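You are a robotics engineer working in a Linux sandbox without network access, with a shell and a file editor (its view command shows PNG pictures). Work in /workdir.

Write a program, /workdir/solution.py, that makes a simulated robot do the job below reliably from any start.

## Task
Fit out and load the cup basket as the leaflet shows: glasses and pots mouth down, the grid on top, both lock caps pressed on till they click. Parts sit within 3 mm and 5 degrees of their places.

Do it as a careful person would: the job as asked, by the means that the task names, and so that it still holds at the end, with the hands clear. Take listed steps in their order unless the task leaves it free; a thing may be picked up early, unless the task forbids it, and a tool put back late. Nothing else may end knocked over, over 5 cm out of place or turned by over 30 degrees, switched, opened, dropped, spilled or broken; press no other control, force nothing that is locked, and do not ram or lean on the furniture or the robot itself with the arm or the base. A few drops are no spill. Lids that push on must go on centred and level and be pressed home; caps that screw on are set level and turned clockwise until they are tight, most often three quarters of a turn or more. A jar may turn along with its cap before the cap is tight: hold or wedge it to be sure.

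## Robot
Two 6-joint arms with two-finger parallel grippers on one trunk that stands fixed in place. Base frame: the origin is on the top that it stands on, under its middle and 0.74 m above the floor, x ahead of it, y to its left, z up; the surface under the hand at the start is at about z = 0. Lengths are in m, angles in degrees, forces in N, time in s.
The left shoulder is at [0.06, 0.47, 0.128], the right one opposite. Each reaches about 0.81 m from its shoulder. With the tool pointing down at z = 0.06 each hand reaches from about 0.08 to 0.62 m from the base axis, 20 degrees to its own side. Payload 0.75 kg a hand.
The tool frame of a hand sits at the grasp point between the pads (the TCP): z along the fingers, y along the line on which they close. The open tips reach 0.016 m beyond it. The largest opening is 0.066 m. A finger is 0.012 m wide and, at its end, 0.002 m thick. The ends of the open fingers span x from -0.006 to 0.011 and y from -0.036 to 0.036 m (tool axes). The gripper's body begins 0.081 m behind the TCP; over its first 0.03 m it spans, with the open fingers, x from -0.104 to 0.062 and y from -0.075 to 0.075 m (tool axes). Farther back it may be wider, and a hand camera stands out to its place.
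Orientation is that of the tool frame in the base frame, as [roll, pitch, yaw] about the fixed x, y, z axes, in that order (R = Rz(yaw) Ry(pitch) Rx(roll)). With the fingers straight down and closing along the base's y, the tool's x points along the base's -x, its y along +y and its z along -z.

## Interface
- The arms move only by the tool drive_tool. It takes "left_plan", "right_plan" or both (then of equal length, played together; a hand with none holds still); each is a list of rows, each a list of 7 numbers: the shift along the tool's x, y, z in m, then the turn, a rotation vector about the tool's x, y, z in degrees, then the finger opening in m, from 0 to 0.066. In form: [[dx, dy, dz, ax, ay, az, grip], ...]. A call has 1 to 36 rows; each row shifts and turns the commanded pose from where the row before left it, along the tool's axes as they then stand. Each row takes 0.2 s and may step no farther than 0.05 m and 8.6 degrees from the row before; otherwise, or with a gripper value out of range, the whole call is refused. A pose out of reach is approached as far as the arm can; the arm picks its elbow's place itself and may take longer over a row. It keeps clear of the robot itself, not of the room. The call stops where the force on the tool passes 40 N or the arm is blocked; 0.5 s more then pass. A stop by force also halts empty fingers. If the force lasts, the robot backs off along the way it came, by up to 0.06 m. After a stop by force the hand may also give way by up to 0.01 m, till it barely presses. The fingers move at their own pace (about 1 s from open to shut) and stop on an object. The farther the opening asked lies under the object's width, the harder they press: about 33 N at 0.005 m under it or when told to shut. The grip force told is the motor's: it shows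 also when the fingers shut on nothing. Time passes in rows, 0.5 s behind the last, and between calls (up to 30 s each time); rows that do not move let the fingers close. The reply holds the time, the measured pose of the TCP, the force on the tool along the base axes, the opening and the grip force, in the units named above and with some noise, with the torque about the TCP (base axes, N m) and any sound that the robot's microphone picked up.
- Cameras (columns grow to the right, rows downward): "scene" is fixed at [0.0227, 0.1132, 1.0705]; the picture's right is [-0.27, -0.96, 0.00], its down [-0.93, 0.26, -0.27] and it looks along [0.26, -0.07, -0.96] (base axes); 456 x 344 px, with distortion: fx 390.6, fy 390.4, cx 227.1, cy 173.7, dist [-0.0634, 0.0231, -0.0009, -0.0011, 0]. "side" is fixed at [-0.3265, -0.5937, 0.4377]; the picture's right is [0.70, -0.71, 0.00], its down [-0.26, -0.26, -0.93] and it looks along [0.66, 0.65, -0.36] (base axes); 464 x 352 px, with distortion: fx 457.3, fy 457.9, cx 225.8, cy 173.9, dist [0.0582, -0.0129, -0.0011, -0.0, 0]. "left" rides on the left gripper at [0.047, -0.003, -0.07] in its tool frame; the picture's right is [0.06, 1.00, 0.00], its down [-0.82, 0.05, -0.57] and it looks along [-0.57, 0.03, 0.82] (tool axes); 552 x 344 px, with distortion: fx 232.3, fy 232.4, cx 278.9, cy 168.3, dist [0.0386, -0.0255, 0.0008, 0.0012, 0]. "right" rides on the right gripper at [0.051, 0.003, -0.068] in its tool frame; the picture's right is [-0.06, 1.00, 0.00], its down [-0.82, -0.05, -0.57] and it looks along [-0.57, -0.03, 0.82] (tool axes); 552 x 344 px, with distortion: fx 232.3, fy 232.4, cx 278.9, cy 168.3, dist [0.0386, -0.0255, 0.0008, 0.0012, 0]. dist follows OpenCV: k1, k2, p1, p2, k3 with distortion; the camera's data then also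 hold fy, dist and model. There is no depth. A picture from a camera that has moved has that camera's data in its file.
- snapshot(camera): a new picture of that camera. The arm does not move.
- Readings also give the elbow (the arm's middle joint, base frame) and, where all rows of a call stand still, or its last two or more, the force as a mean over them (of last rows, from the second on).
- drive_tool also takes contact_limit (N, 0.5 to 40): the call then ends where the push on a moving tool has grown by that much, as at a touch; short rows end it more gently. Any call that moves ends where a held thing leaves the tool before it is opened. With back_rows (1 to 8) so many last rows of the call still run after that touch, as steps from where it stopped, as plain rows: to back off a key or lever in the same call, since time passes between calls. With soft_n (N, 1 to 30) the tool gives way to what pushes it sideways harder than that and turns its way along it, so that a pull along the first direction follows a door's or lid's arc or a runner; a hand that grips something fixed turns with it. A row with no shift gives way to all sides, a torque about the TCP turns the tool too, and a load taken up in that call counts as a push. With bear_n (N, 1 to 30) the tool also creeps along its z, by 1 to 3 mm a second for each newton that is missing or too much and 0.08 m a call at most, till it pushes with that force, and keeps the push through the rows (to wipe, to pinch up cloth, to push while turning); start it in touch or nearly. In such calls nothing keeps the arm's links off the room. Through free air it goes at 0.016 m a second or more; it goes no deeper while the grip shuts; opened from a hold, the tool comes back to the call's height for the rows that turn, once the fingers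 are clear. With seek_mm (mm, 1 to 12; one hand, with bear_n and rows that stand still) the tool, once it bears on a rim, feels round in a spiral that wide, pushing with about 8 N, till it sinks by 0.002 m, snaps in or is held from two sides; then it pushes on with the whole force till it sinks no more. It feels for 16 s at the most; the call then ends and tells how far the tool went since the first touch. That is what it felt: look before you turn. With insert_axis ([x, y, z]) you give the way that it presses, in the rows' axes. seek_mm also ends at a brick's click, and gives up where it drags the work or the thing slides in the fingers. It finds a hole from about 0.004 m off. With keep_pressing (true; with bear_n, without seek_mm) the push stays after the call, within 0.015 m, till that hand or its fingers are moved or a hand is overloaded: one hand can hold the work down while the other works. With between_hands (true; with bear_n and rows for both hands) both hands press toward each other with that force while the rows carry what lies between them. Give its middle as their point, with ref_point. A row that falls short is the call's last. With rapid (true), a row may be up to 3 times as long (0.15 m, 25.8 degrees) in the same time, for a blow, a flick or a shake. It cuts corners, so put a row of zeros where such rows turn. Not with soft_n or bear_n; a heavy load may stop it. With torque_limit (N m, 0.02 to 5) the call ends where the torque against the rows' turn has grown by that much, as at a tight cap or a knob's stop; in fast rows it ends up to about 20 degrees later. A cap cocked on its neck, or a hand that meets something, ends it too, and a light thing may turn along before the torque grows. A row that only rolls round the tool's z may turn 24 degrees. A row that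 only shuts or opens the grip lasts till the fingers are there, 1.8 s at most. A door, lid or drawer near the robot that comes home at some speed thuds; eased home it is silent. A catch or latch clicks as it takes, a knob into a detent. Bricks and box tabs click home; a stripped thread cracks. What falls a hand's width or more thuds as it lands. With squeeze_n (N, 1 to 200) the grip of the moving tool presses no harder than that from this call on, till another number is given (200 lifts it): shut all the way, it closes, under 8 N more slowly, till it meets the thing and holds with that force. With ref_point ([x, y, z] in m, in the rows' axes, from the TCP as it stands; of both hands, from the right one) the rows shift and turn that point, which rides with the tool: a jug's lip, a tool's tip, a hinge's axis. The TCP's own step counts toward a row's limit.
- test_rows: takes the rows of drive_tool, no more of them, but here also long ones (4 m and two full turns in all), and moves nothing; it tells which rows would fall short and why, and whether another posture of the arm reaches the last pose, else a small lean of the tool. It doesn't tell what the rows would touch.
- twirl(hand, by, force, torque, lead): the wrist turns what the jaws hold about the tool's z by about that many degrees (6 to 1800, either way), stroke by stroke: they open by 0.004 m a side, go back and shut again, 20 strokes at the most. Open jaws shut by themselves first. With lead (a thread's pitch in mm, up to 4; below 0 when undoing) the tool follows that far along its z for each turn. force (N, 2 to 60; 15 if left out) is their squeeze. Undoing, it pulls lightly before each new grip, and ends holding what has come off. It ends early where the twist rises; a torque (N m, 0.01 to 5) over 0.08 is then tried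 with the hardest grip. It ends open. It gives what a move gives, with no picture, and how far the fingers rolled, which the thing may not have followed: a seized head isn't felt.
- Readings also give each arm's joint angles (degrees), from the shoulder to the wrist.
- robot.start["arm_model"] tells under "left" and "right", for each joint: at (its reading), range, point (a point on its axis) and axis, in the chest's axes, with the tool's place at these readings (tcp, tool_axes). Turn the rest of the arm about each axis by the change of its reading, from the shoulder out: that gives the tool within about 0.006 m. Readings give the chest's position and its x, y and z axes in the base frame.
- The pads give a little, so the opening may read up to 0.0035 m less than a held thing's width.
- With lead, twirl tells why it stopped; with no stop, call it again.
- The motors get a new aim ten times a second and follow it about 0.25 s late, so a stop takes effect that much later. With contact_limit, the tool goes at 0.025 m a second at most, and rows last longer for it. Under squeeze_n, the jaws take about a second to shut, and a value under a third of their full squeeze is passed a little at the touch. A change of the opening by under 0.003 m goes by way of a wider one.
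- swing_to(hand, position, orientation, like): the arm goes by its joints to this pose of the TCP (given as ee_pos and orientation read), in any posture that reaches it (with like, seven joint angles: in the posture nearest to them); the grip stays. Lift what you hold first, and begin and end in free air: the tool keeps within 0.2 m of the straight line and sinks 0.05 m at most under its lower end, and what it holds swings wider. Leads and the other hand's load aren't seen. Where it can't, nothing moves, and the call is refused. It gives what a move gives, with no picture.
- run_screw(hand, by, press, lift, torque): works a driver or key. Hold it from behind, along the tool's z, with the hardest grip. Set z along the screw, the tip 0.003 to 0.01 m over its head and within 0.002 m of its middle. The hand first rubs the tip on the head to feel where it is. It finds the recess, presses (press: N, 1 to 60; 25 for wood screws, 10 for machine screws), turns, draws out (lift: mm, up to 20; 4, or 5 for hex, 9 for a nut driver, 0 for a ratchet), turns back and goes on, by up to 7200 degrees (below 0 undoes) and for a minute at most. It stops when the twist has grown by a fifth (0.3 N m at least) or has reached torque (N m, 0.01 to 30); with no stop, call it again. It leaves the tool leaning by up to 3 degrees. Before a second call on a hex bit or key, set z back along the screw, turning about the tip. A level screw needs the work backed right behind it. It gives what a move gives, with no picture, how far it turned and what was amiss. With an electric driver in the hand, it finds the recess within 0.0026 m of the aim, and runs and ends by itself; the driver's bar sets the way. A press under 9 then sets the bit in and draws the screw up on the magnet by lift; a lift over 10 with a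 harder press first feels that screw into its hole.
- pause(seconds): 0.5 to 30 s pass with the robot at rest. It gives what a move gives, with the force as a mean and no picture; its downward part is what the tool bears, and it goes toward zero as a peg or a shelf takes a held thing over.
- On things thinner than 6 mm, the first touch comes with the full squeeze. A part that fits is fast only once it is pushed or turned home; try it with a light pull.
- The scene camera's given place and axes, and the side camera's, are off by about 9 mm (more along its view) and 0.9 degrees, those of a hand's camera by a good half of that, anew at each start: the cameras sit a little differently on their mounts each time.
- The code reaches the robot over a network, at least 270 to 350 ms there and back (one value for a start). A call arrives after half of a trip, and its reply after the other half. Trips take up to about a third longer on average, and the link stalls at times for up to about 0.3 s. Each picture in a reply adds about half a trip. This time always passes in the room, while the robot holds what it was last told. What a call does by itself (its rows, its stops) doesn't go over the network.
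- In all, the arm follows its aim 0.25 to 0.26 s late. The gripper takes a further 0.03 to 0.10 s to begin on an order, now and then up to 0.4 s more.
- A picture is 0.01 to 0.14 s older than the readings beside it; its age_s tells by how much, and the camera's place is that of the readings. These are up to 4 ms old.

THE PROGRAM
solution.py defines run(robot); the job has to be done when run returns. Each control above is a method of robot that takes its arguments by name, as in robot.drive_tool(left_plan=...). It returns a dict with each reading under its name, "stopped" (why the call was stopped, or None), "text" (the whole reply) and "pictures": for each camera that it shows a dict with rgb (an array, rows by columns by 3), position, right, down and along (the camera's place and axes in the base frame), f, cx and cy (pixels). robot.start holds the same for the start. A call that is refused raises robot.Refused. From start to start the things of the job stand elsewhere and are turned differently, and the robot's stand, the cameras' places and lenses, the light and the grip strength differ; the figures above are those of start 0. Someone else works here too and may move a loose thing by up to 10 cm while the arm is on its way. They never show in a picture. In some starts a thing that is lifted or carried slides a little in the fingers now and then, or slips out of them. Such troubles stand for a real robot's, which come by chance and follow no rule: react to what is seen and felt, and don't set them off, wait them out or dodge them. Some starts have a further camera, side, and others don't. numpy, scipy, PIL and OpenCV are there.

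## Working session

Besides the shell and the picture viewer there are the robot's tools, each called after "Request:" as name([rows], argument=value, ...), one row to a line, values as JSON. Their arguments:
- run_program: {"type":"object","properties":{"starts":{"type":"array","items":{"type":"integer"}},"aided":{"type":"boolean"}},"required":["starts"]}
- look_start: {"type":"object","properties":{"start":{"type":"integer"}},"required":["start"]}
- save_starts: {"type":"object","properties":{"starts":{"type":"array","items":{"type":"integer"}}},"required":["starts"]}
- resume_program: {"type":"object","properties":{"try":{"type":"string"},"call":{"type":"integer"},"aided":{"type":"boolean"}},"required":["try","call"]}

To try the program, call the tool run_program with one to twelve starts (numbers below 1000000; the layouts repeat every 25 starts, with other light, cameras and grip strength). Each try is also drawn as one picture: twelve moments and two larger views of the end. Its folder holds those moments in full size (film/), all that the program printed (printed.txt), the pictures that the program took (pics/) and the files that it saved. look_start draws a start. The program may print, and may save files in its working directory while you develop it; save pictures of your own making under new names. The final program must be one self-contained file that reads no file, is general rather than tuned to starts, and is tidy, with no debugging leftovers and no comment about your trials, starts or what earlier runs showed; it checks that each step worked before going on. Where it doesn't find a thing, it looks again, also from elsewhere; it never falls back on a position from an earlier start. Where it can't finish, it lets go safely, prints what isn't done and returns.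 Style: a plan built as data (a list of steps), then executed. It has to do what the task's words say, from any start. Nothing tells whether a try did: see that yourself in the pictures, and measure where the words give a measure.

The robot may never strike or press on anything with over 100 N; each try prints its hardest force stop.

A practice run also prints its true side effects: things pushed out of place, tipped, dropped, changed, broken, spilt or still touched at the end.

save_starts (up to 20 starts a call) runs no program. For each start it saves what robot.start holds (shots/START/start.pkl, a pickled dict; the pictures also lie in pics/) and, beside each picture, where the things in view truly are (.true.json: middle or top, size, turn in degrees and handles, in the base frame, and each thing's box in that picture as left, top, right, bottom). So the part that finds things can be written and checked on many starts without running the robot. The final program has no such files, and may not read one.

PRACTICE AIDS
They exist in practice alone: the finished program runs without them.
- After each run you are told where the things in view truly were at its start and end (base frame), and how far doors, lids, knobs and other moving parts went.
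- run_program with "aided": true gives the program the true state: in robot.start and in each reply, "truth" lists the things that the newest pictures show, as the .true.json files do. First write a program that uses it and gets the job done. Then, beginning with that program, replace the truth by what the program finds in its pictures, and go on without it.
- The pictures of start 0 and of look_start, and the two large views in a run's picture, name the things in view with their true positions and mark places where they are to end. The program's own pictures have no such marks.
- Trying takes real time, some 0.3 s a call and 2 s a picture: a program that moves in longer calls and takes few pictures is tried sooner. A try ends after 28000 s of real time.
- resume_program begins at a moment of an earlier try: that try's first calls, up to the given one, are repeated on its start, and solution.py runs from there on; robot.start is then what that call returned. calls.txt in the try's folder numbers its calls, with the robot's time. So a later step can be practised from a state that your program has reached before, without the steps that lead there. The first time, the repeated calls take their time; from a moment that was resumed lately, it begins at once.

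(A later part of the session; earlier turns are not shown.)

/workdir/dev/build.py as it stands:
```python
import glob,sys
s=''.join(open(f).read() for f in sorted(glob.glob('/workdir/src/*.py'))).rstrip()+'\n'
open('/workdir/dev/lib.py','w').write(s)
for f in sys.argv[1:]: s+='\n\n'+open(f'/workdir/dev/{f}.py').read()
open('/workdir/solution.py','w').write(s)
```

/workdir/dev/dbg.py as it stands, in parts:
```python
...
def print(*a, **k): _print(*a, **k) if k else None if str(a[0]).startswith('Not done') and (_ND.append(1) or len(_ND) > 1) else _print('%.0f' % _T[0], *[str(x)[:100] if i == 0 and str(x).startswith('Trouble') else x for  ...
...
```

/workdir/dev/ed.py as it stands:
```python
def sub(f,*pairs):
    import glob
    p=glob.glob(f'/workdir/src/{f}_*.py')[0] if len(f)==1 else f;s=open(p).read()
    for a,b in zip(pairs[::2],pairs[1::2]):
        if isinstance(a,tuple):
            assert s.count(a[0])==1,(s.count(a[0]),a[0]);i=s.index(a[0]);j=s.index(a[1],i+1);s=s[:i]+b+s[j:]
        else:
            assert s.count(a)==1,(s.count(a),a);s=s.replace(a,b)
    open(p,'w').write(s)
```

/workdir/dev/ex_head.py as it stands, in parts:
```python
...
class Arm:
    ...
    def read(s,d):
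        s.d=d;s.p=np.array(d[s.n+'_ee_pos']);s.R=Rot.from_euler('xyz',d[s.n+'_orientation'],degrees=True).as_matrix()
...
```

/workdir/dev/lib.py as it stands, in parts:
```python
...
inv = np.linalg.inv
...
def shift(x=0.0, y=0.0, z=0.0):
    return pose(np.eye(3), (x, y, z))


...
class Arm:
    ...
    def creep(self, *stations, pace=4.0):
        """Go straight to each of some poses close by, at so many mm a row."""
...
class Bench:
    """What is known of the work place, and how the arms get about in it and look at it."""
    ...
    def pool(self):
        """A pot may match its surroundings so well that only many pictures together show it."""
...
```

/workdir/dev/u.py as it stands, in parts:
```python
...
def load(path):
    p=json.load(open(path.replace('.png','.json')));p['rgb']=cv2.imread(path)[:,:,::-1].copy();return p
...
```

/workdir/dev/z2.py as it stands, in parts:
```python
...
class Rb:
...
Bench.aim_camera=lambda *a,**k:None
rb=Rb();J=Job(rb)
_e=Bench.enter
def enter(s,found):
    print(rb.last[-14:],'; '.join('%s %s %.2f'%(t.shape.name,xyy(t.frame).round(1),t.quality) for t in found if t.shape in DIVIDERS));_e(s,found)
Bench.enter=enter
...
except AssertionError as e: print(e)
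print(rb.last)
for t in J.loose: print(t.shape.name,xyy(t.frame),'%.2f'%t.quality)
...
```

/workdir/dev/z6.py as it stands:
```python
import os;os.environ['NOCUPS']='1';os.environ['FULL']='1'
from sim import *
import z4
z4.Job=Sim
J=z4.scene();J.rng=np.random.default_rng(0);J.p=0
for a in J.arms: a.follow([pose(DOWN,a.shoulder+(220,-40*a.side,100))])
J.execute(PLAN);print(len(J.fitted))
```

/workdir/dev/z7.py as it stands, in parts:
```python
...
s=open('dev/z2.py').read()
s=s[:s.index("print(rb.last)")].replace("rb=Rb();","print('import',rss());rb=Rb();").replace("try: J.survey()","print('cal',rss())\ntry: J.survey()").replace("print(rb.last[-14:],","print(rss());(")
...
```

View /tmp/m.png

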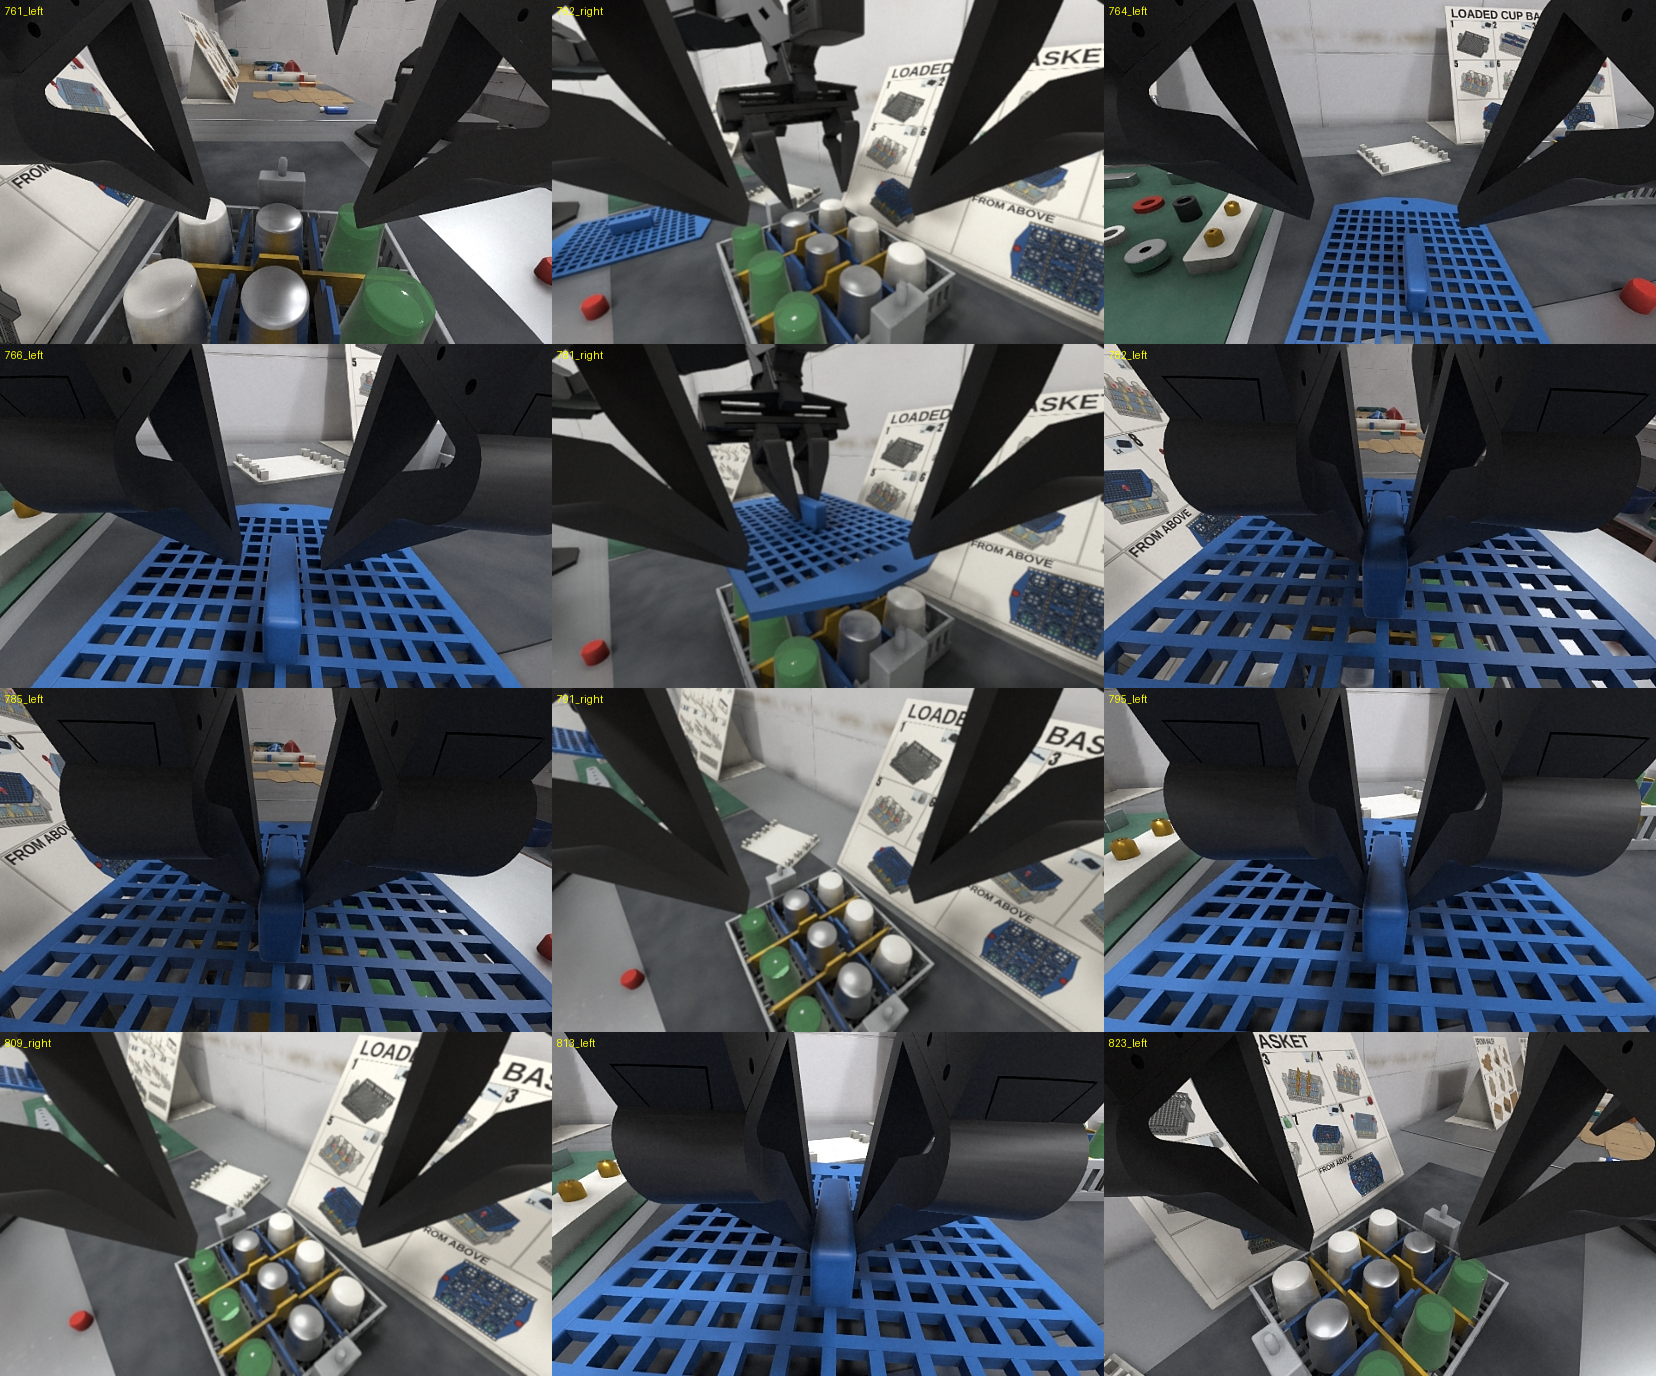

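```bash
cd /workdir && ./py - <<'EOF'
import re,glob,numpy as np
F=[];G=[]
for f in glob.glob('runs/0[3-6]*/log.txt'):
    L=open(f).read()
    F+=[float(m.split()[2]) for m in re.findall(r'settle \w+ \[.*?\] F \[(.*?)\]',L)]
    for b in re.findall(r'RELAY.*?grip',L,re.S):
        z=[float(m.split()[2]) for m in re.findall(r'creep \w+ \[.*?\] F \[(.*?)\]',b)]
        if len(z)>1:G.append(z[-2:])
print(len(F),np.percentile(F,[50,99,99.9,100]));G=np.array(G);print(len(G),np.percentile(G,[50,90,99,100],axis=0))
from ed import sub
sub('g','''        arm.creep(shift(z=-4) @ frame @ inv(arm.load.frame), pace=2)
''','''        for height in (8, 2, -4):
            arm.creep(shift(z=height) @ frame @ inv(arm.load.frame), pace=2)
            if arm.force[2] > LANDING_FORCE:
                break
''','PRESS_FORCE = 34.0\n','LANDING_FORCE = 20.0\nPRESS_FORCE = 34.0\n')
EOF
python3 dev/build.py; python3 dev/lint.py; ./py dev/z6.py; cat > dev/z8.py <<'EOF'
s=open('dev/z2.py').read()
s=s[:s.index("print(rb.last)")].replace("print(rb.last[-14:],","(").replace("rb=Rb();","_i=Bench.inspect\ndef ins(s,*a):\n    _i(s,*a)\n    if '083' in rb.last: s.pool();print('pooled',len(s.album),len(s.loose),sum(len(x.fields) for x in s.album))\nBench.inspect=ins\nrb=Rb();")
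exec(s)
EOF
time ./py dev/z8.py
```

```text
7485 [ 0.1  2.9  3.3 10. ]
178 [[-0.35   8.1  ]
 [ 1.7   18.53 ]
 [11.802 27.061]
 [35.6   27.6  ]]
unused def run
local edges {'eye'}
local width_in {'tool'}
undefined set()
2132 lines; >120: 0 >130: 0
relay lock cap [200.   0.]
slide [-21.  40.]
16
[354.32 -44.41   1.66 -95.94   0.18] [ 547.78 -104.72    0.      0.     30.  ] [array([-0.04, -0.01,  0.  ,  0.11,  0.02, -0.05]), array([ 0.03, -0.01, -0.  , -0.07,  0.02,  0.03])]
pooled 11 16 0
real	0m32.966s
user	0m32.261s
sys	0m0.483s
```

```bash
cd /workdir && cp -r src dev/src_v14 && python3 dev/build.py && cmp solution.py dev/lib.py; pgrep -af python | cut -c1-120
```

```text
(no output)
```

Request:
run_program(starts=[252,253,257,260,264,265,270,271,272,273,274,276])

```text
start 252: the program ran to its end; ended at 1021 s after 641 calls; force stops 0; side effects: none; picture: runs/064_start252/film.png
truly, at the start (base frame, m): 
truly, at the end (base frame, m): cup basket middle [0.363, -0.006, 0.048], turned -93.0 degrees; long divider middle [0.395, -0.007, 0.03], turned -93.0 degrees; cross divider middle [0.362, -0.04, 0.03], turned -3.0 degrees; long divider middle [0.331, -0.004, 0.03], turned -93.0 degrees; cross divider middle [0.365, 0.028, 0.03], turned -3.0 degrees; shot glass middle [0.299, -0.002, 0.038], turned 72.0 degrees; shot glass middle [0.302, 0.066, 0.038], turned 104.0 degrees; shot glass middle [0.295, -0.071, 0.038], turned -15.0 degrees; sauce pot middle [0.366, 0.062, 0.035], turned 69.0 degrees; sauce pot middle [0.362, -0.006, 0.035], turned 80.0 degrees; sauce pot middle [0.36, -0.074, 0.035], turned -97.0 degrees; cream pot middle [0.423, -0.077, 0.036], turned 68.0 degrees; cream pot middle [0.429, 0.06, 0.036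], turned 93.0 degrees; cream pot middle [0.426, -0.009, 0.036], turned 114.0 degrees; cover grid middle [0.362, -0.006, 0.091], turned 87.0 degrees; lock cap middle [0.368, 0.107, 0.091], turned -97.0 degrees

start 253: the program ran to its end; ended at 1145 s after 707 calls; force stops 0; side effects: none; picture: runs/064_start253/film.png
truly, at the start (base frame, m): 
truly, at the end (base frame, m): cup basket middle [0.357, 0.058, 0.048], turned 5.0 degrees; long divider middle [0.354, 0.09, 0.03], turned 5.0 degrees; cross divider middle [0.39, 0.061, 0.03], turned -85.0 degrees; long divider middle [0.36, 0.026, 0.03], turned 5.0 degrees; cross divider middle [0.322, 0.054, 0.03], turned -85.0 degrees; shot glass middle [0.363, -0.005, 0.038], turned 131.0 degrees; shot glass middle [0.295, -0.012, 0.038], turned -180.0 degrees; shot glass middle [0.43, 0.0, 0.038], turned 72.0 degrees; sauce pot middle [0.288, 0.051, 0.035], turned 54.0 degrees; sauce pot middle [0.357, 0.058, 0.035], turned 89.0 degrees; sauce pot middle [0.423, 0.064, 0.035], turned 71.0 degrees; cream pot middle [0.35, 0.121, 0.036], turned 156.0 degrees; cream pot middle [0.283, 0.115, 0.036], turned 162.0 degrees; cream pot middle [0.418, 0.128, 0.036], turned 53.0 degrees; cover grid middle [0.357, 0.057, 0.091], turned 5.0 degrees; lock cap middle [0.469, 0.068, 0.091], turned -179.0 degrees
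Trouble: a cream pot does not sit right.

start 257: the program ran to its end; ended at 1133 s after 655 calls; force stops 0; side effects: none; picture: runs/064_start257/film.png
truly, at the start (base frame, m): 
truly, at the end (base frame, m): cup basket middle [0.413, -0.031, 0.048], turned -92.0 degrees; long divider middle [0.445, -0.033, 0.03], turned -92.0 degrees; cross divider middle [0.412, -0.066, 0.03], turned -2.0 degrees; long divider middle [0.381, -0.03, 0.03], turned -92.0 degrees; cross divider middle [0.414, 0.003, 0.03], turned -2.0 degrees; shot glass middle [0.35, -0.027, 0.038], turned 65.0 degrees; shot glass middle [0.352, 0.04, 0.038], turned 152.0 degrees; shot glass middle [0.347, -0.096, 0.038], turned 4.0 degrees; sauce pot middle [0.41, -0.099, 0.035], turned 115.0 degrees; sauce pot middle [0.415, 0.037, 0.035], turned 128.0 degrees; sauce pot middle [0.413, -0.031, 0.035], turned 152.0 degrees; cream pot middle [0.478, -0.033, 0.036], turned -35.0 degrees; cream pot middle [0.479, 0.035, 0.036], turned 139.0 degrees; cream pot middle [0.474, -0.102, 0.036], turned 152.0 degrees; cover grid middle [0.413, -0.032, 0.091], turned 88.0 degrees; lock cap middle [0.418, 0.082, 0.091], turned -32.0 degrees

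start 260: the program ran to its end; ended at 1529 s after 791 calls; force stops 0; side effects: none; picture: runs/064_start260/film.png
truly, at the start (base frame, m): cup basket middle [0.384, 0.018, 0.048], turned 93.0 degrees; long divider middle [0.462, 0.312, 0.03], turned -106.0 degrees; cross divider middle [0.52, 0.296, 0.03], turned -106.0 degrees; long divider middle [0.491, 0.304, 0.03], turned -106.0 degrees; cross divider middle [0.549, 0.288, 0.03], turned -106.0 degrees; shot glass middle [0.229, -0.075, 0.033], turned 57.0 degrees; shot glass middle [0.38, -0.351, 0.033], turned 88.0 degrees; shot glass middle [0.478, -0.257, 0.033], turned 90.0 degrees; sauce pot middle [0.244, -0.225, 0.03], turned 68.0 degrees; sauce pot middle [0.395, -0.191, 0.03], turned 85.0 degrees; sauce pot middle [0.488, -0.343, 0.03], turned 57.0 degrees; cream pot middle [0.266, -0.369, 0.031], turned 63.0 degrees; cream pot middle [0.367, -0.271, 0.031], turned 99.0 degrees; cream pot middle [0.468, -0.165, 0.031], turned 115.0 degrees; cover grid middle [0.257, 0.328, 0.017], turned -3.0 degrees; lock cap middle [0.232, -0.294, 0.011], turned -75.0 degrees
truly, at the end (base frame, m): cup basket middle [0.384, 0.017, 0.048], turned 93.0 degrees; long divider middle [0.416, 0.019, 0.03], turned -87.0 degrees; cross divider middle [0.387, -0.017, 0.03], turned 3.0 degrees; long divider middle [0.352, 0.015, 0.03], turned -86.0 degrees; cross divider middle [0.382, 0.051, 0.03], turned 3.0 degrees; shot glass middle [0.324, -0.054, 0.038], turned 0.0 degrees; shot glass middle [0.316, 0.083, 0.038], turned 108.0 degrees; shot glass middle [0.319, 0.013, 0.038], turned 94.0 degrees; sauce pot middle [0.384, 0.017, 0.035], turned 56.0 degrees; sauce pot middle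 [0.38, 0.086, 0.035], turned 102.0 degrees; sauce pot middle [0.389, -0.051, 0.035], turned -130.0 degrees; cream pot middle [0.442, 0.089, 0.036], turned 157.0 degrees; cream pot middle [0.448, 0.021, 0.036], turned 43.0 degrees; cream pot middle [0.452, -0.046, 0.036], turned 164.0 degrees; cover grid middle [0.383, 0.018, 0.091], turned -87.0 degrees; lock cap middle [0.391, -0.096, 0.091], turned -26.0 degrees
Trouble: no sauce pot is found.

start 264: the program ran to its end; ended at 968 s after 566 calls; force stops 0; side effects: none; picture: runs/064_start264/film.png
truly, at the start (base frame, m): 
truly, at the end (base frame, m): cup basket middle [0.315, -0.013, 0.048], turned -84.0 degrees; long divider middle [0.347, -0.01, 0.03], turned -84.0 degrees; cross divider middle [0.319, -0.046, 0.03], turned 6.0 degrees; long divider middle [0.283, -0.016, 0.03], turned -84.0 degrees; cross divider middle [0.312, 0.021, 0.03], turned 6.0 degrees; shot glass middle [0.251, -0.02, 0.038], turned 27.0 degrees; shot glass middle [0.244, 0.049, 0.038], turned 116.0 degrees; shot glass middle [0.258, -0.087, 0.038], turned 15.0 degrees; sauce pot middle [0.307, 0.057, 0.035], turned 86.0 degrees; sauce pot middle [0.315, -0.011, 0.035], turned 33.0 degrees; sauce pot middle [0.322, -0.079, 0.035], turned -71.0 degrees; cream pot middle [0.378, -0.005, 0.036], turned 93.0 degrees; cream pot middle [0.371, 0.062, 0.036], turned 66.0 degrees; cream pot middle [0.385, -0.074, 0.036], turned 75.0 degrees; cover grid middle [0.315, -0.013, 0.091], turned -84.0 degrees; lock cap middle [0.327, -0.125, 0.091], turned -2.0 degrees

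start 265: the program ran to its end; ended at 1127 s after 662 calls; force stops 0; side effects: none; picture: runs/064_start265/film.png
truly, at the start (base frame, m): 
truly, at the end (base frame, m): cup basket middle [0.324, 0.009, 0.048], turned 90.0 degrees; long divider middle [0.356, 0.008, 0.03], turned 90.0 degrees; cross divider middle [0.324, -0.026, 0.03], turned -180.0 degrees; long divider middle [0.292, 0.008, 0.03], turned 90.0 degrees; cross divider middle [0.324, 0.042, 0.03], turned -180.0 degrees; shot glass middle [0.26, 0.008, 0.038], turned 55.0 degrees; shot glass middle [0.26, 0.077, 0.038], turned 115.0 degrees; shot glass middle [0.26, -0.059, 0.038], turned -164.0 degrees; sauce pot middle [0.323, 0.077, 0.035], turned 151.0 degrees; sauce pot middle [0.324, -0.059, 0.035], turned -178.0 degrees; sauce pot middle [0.324, 0.009, 0.035], turned 151.0 degrees; cream pot middle [0.387, 0.01, 0.036], turned 90.0 degrees; cream pot middle [0.388, 0.077, 0.036], turned 95.0 degrees; cream pot middle [0.389, -0.059, 0.036], turned 67.0 degrees; cover grid middle [0.324, 0.008, 0.091], turned -90.0 degrees; lock cap middle [0.324, -0.104, 0.091], turned 116.0 degrees
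Trouble: the cross divider does not go in.
Trouble: the right arm stopped: stopped in row 9 (right hand): the held thing left the tool; the commanded pose is now the measured one.

start 270: the program ran to its end; ended at 1089 s after 663 calls; force stops 0; side effects: none; picture: runs/064_start270/film.png
truly, at the start (base frame, m): cup basket middle [0.365, 0.0, 0.048], turned -91.0 degrees; long divider middle [0.351, 0.248, 0.03], turned -75.0 degrees; cross divider middle [0.409, 0.264, 0.03], turned -75.0 degrees; long divider middle [0.38, 0.256, 0.03], turned -75.0 degrees; cross divider middle [0.438, 0.272, 0.03], turned -75.0 degrees; shot glass middle [0.111, -0.054, 0.031], turned 76.0 degrees; shot glass middle [0.306, -0.368, 0.033], turned 78.0 degrees; shot glass middle [0.488, -0.28, 0.033], turned 73.0 degrees; sauce pot middle [0.206, -0.155, 0.03], turned 72.0 degrees; sauce pot middle [0.32, -0.18, 0.03], turned 116.0 degrees; sauce pot middle [0.446, -0.384, 0.03], turned 123.0 degrees; cream pot middle [0.133, -0.255, 0.029], turned 122.0 degrees; cream pot middle [0.384, -0.259, 0.031], turned 114.0 degrees; cream pot middle [0.438, -0.183, 0.031], turned 89.0 degrees; cover grid middle [0.137, 0.298, 0.017], turned 172.0 degrees; lock cap middle [0.209, -0.092, 0.011], turned 27.0 degrees
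truly, at the end (base frame, m): cup basket middle [0.365, 0.0, 0.048], turned -90.0 degrees; long divider middle [0.397, -0.001, 0.03], turned -91.0 degrees; cross divider middle [0.365, -0.035, 0.03], turned 0.0 degrees; long divider middle [0.333, 0.0, 0.03], turned -91.0 degrees; cross divider middle [0.366, 0.033, 0.03], turned 0.0 degrees; shot glass middle [0.301, -0.067, 0.038], turned -136.0 degrees; shot glass middle [0.302, 0.069, 0.038], turned 92.0 degrees; shot glass middle [0.302, 0.001, 0.038], turned 28.0 degrees; sauce pot middle [0.367, 0.068, 0.035], turned 70.0 degrees; sauce pot middle [0.365, -0.068, 0.035], turned 127.0 degrees; sauce pot middle [0.365, 0.001, 0.035], turned 153.0 degrees; cream pot middle [0.43, 0.0, 0.036], turned 73.0 degrees; cream pot middle [0.431, 0.067, 0.036], turned 113.0 degrees; cream pot middle [0.429, -0.067, 0.036], turned 43.0 degrees; cover grid middle [0.366, -0.001, 0.091], turned -91.0 degrees; lock cap middle [0.364, -0.113, 0.091], turned 116.0 degrees
Trouble: a sauce pot does not sit right.
Trouble: the shot glass is not where it was.

start 271: the program ran to its end; ended at 1226 s after 719 calls; force stops 0; side effects: none; picture: runs/064_start271/film.png
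truly, at the start (base frame, m): 
truly, at the end (base frame, m): cup basket middle [0.285, -0.007, 0.048], turned -161.0 degrees; long divider middle [0.274, 0.023, 0.03], turned 19.0 degrees; cross divider middle [0.317, 0.004, 0.03], turned -71.0 degrees; long divider middle [0.295, -0.037, 0.03], turned 19.0 degrees; cross divider middle [0.252, -0.018, 0.03], turned -71.0 degrees; shot glass middle [0.37, -0.043, 0.038], turned 42.0 degrees; shot glass middle [0.241, -0.089, 0.038], turned -177.0 degrees; shot glass middle [0.305, -0.066, 0.038], turned 131.0 degrees; sauce pot middle [0.284, -0.006, 0.035], turned 109.0 degrees; sauce pot middle [0.22, -0.03, 0.035], turned 88.0 degrees; sauce pot middle [0.349, 0.017, 0.035], turned -86.0 degrees; cream pot middle [0.2, 0.032, 0.036], turned 135.0 degrees; cream pot middle [0.328, 0.077, 0.036], turned 103.0 degrees; cream pot middle [0.263, 0.054, 0.036], turned 78.0 degrees; cover grid middle [0.285, -0.007, 0.091], turned 19.0 degrees; lock cap middle [0.178, -0.044, 0.091], turned 118.0 degrees
Trouble: the right arm stopped: stopped in row 9 (right hand): the held thing left the tool; the commanded pose is now the measured one.

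start 272: the program ran to its end; ended at 1197 s after 684 calls; force stops 0; side effects: none; picture: runs/064_start272/film.png
truly, at the start (base frame, m): 
truly, at the end (base frame, m): cup basket middle [0.361, 0.089, 0.048], turned -179.0 degrees; long divider middle [0.361, 0.121, 0.03], turned 1.0 degrees; cross divider middle [0.395, 0.09, 0.03], turned -89.0 degrees; long divider middle [0.362, 0.058, 0.03], turned 1.0 degrees; cross divider middle [0.327, 0.088, 0.03], turned -89.0 degrees; shot glass middle [0.431, 0.027, 0.038], turned 40.0 degrees; shot glass middle [0.295, 0.025, 0.038], turned -169.0 degrees; shot glass middle [0.362, 0.025, 0.038], turned -174.0 degrees; sauce pot middle [0.361, 0.09, 0.035], turned 135.0 degrees; sauce pot middle [0.293, 0.089, 0.035], turned -74.0 degrees; sauce pot middle [0.428, 0.09, 0.035], turned -97.0 degrees; cream pot middle [0.36, 0.154, 0.036], turned 85.0 degrees; cream pot middle [0.292, 0.152, 0.036], turned 108.0 degrees; cream pot middle [0.429, 0.154, 0.036], turned 156.0 degrees; cover grid middle [0.362, 0.089, 0.091], turned 1.0 degrees; lock cap middle [0.248, 0.087, 0.091], turned 33.0 degrees
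Trouble: the cream pot is not where it was.

start 273: the program ran to its end; ended at 1226 s after 761 calls; force stops 0; side effects: none; picture: runs/064_start273/film.png
truly, at the start (base frame, m): 
truly, at the end (base frame, m): cup basket middle [0.336, 0.091, 0.048], turned -84.0 degrees; long divider middle [0.368, 0.095, 0.03], turned -84.0 degrees; cross divider middle [0.34, 0.057, 0.03], turned 6.0 degrees; long divider middle [0.304, 0.087, 0.03], turned -84.0 degrees; cross divider middle [0.332, 0.125, 0.03], turned -173.0 degrees; shot glass middle [0.264, 0.15, 0.038], turned 155.0 degrees; shot glass middle [0.281, 0.017, 0.038], turned -130.0 degrees; shot glass middle [0.272, 0.085, 0.038], turned 84.0 degrees; sauce pot middle [0.343, 0.025, 0.035], turned -167.0 degrees; sauce pot middle [0.337, 0.091, 0.035], turned 157.0 degrees; sauce pot middle [0.328, 0.159, 0.035], turned 132.0 degrees; cream pot middle [0.392, 0.166, 0.036], turned -150.0 degrees; cream pot middle [0.408, 0.031, 0.036], turned 50.0 degrees; cream pot middle [0.399, 0.099, 0.036], turned 140.0 degrees; cover grid middle [0.336, 0.091, 0.091], turned -83.0 degrees; lock cap middle [0.349, -0.021, 0.091], turned -137.0 degrees

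start 274: the program ran to its end; ended at 1090 s after 609 calls; force stops 0; side effects: none; picture: runs/064_start274/film.png
truly, at the start (base frame, m): 
truly, at the end (base frame, m): cup basket middle [0.374, -0.04, 0.048], turned -7.0 degrees; long divider middle [0.378, -0.008, 0.03], turned -7.0 degrees; cross divider middle [0.407, -0.044, 0.03], turned -97.0 degrees; long divider middle [0.37, -0.072, 0.03], turned -7.0 degrees; cross divider middle [0.34, -0.036, 0.03], turned -97.0 degrees; shot glass middle [0.297, -0.094, 0.038], turned 89.0 degrees; shot glass middle [0.433, -0.112, 0.038], turned 96.0 degrees; shot glass middle [0.366, -0.103, 0.038], turned 118.0 degrees; sauce pot middle [0.306, -0.031, 0.035], turned -165.0 degrees; sauce pot middle [0.373, -0.039, 0.035], turned 81.0 degrees; sauce pot middle [0.442, -0.048, 0.035], turned 92.0 degrees; cream pot middle [0.314, 0.032, 0.036], turned 99.0 degrees; cream pot middle [0.381, 0.023, 0.036], turned -174.0 degrees; cream pot middle [0.449, 0.014, 0.036], turned 8.0 degrees; cover grid middle [0.373, -0.04, 0.091], turned 173.0 degrees; lock cap middle [0.262, -0.026, 0.091], turned 100.0 degrees
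Trouble: the right arm stopped: stopped in row 9 (right hand): the held thing left the tool; the commanded pose is now the measured one.

start 276: the program ran to its end; ended at 1226 s after 683 calls; force stops 0; side effects: none; picture: runs/064_start276/film.png
truly, at the start (base frame, m): 
truly, at the end (base frame, m): cup basket middle [0.352, -0.019, 0.048], turned 83.0 degrees; long divider middle [0.384, -0.022, 0.03], turned -97.0 degrees; cross divider middle [0.349, -0.052, 0.03], turned -7.0 degrees; long divider middle [0.32, -0.015, 0.03], turned -97.0 degrees; cross divider middle [0.357, 0.015, 0.03], turned -7.0 degrees; shot glass middle [0.289, -0.01, 0.038], turned 32.0 degrees; shot glass middle [0.297, 0.057, 0.038], turned 150.0 degrees; shot glass middle [0.28, -0.078, 0.038], turned -146.0 degrees; sauce pot middle [0.359, 0.049, 0.035], turned 126.0 degrees; sauce pot middle [0.353, -0.019, 0.035], turned 56.0 degrees; sauce pot middle [0.345, -0.087, 0.035], turned -102.0 degrees; cream pot middle [0.424, 0.041, 0.036], turned 139.0 degrees; cream pot middle [0.407, -0.093, 0.036], turned -7.0 degrees; cream pot middle [0.415, -0.026, 0.036], turned 85.0 degrees; cover grid middle [0.351, -0.019, 0.091], turned -97.0 degrees; lock cap middle [0.339, -0.131, 0.091], turned 46.0 degrees
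Trouble: the right arm stopped: stopped in row 8 (right hand): the held thing left the tool; the commanded pose is now the measured one.
Trouble: the lock cap is not where it was.
```

View /tmp/mont2.png

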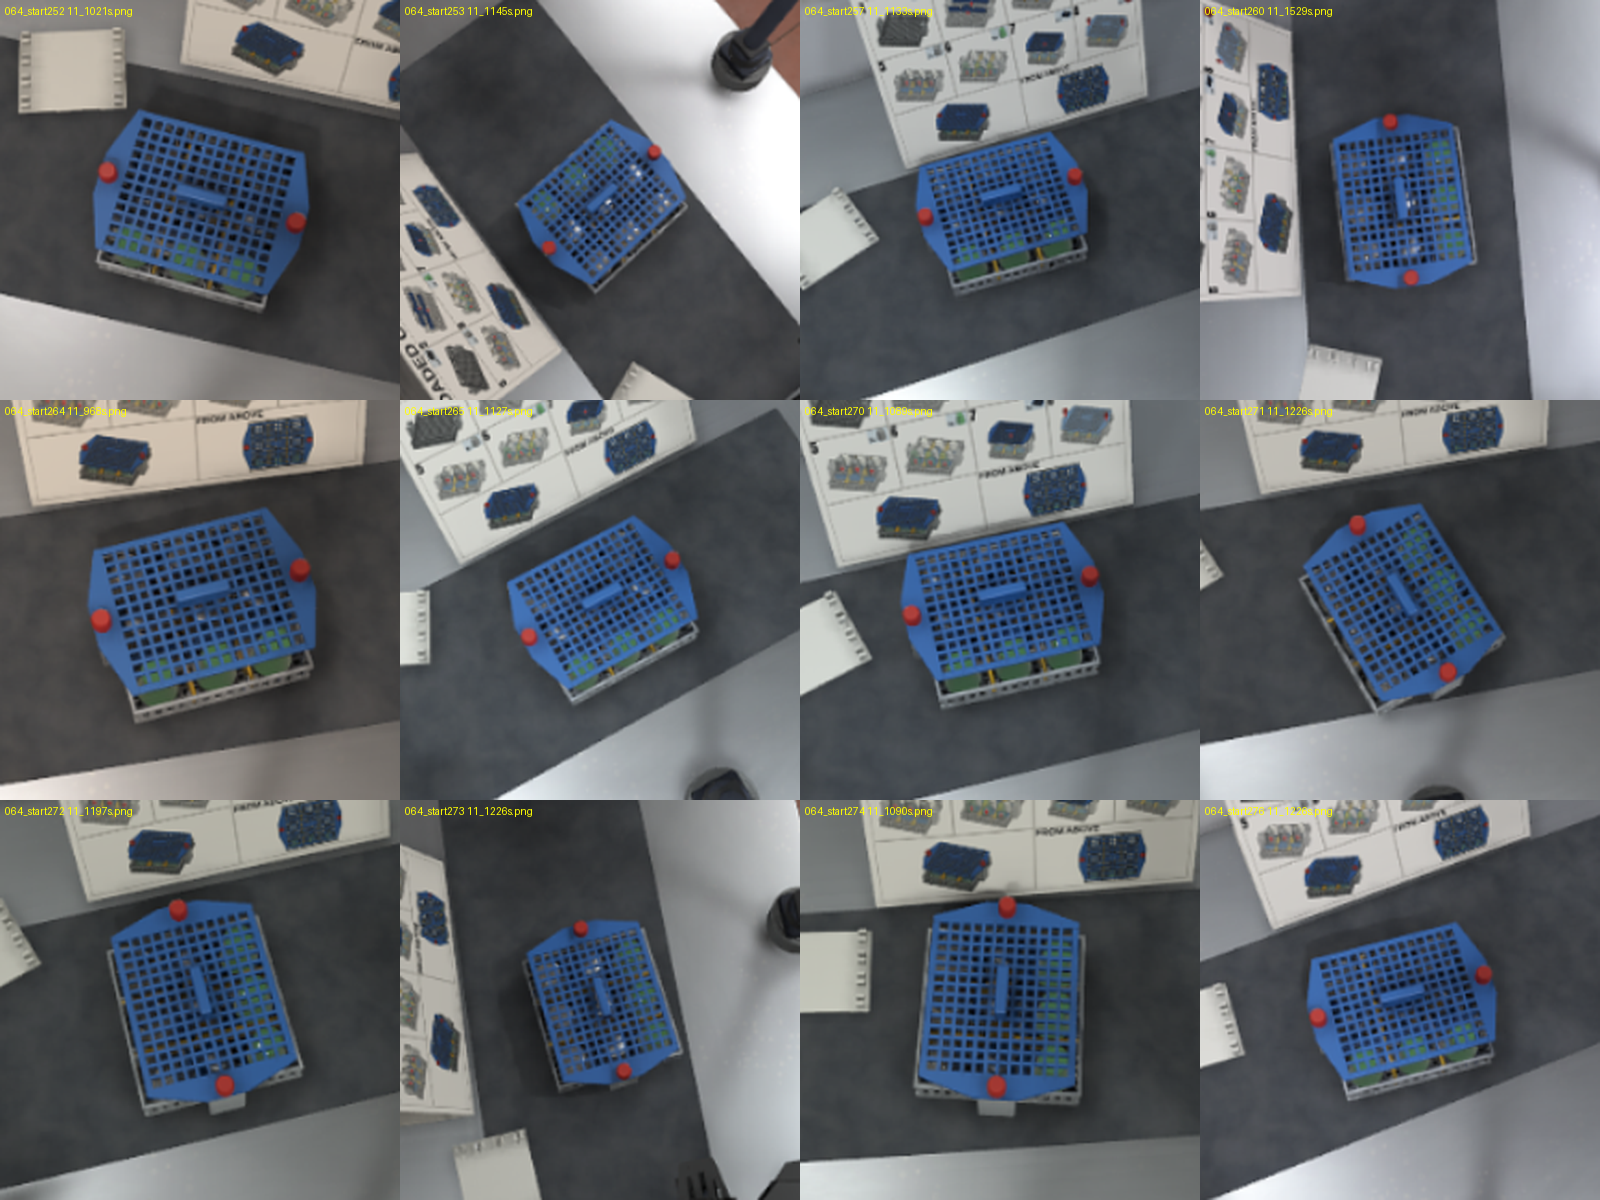

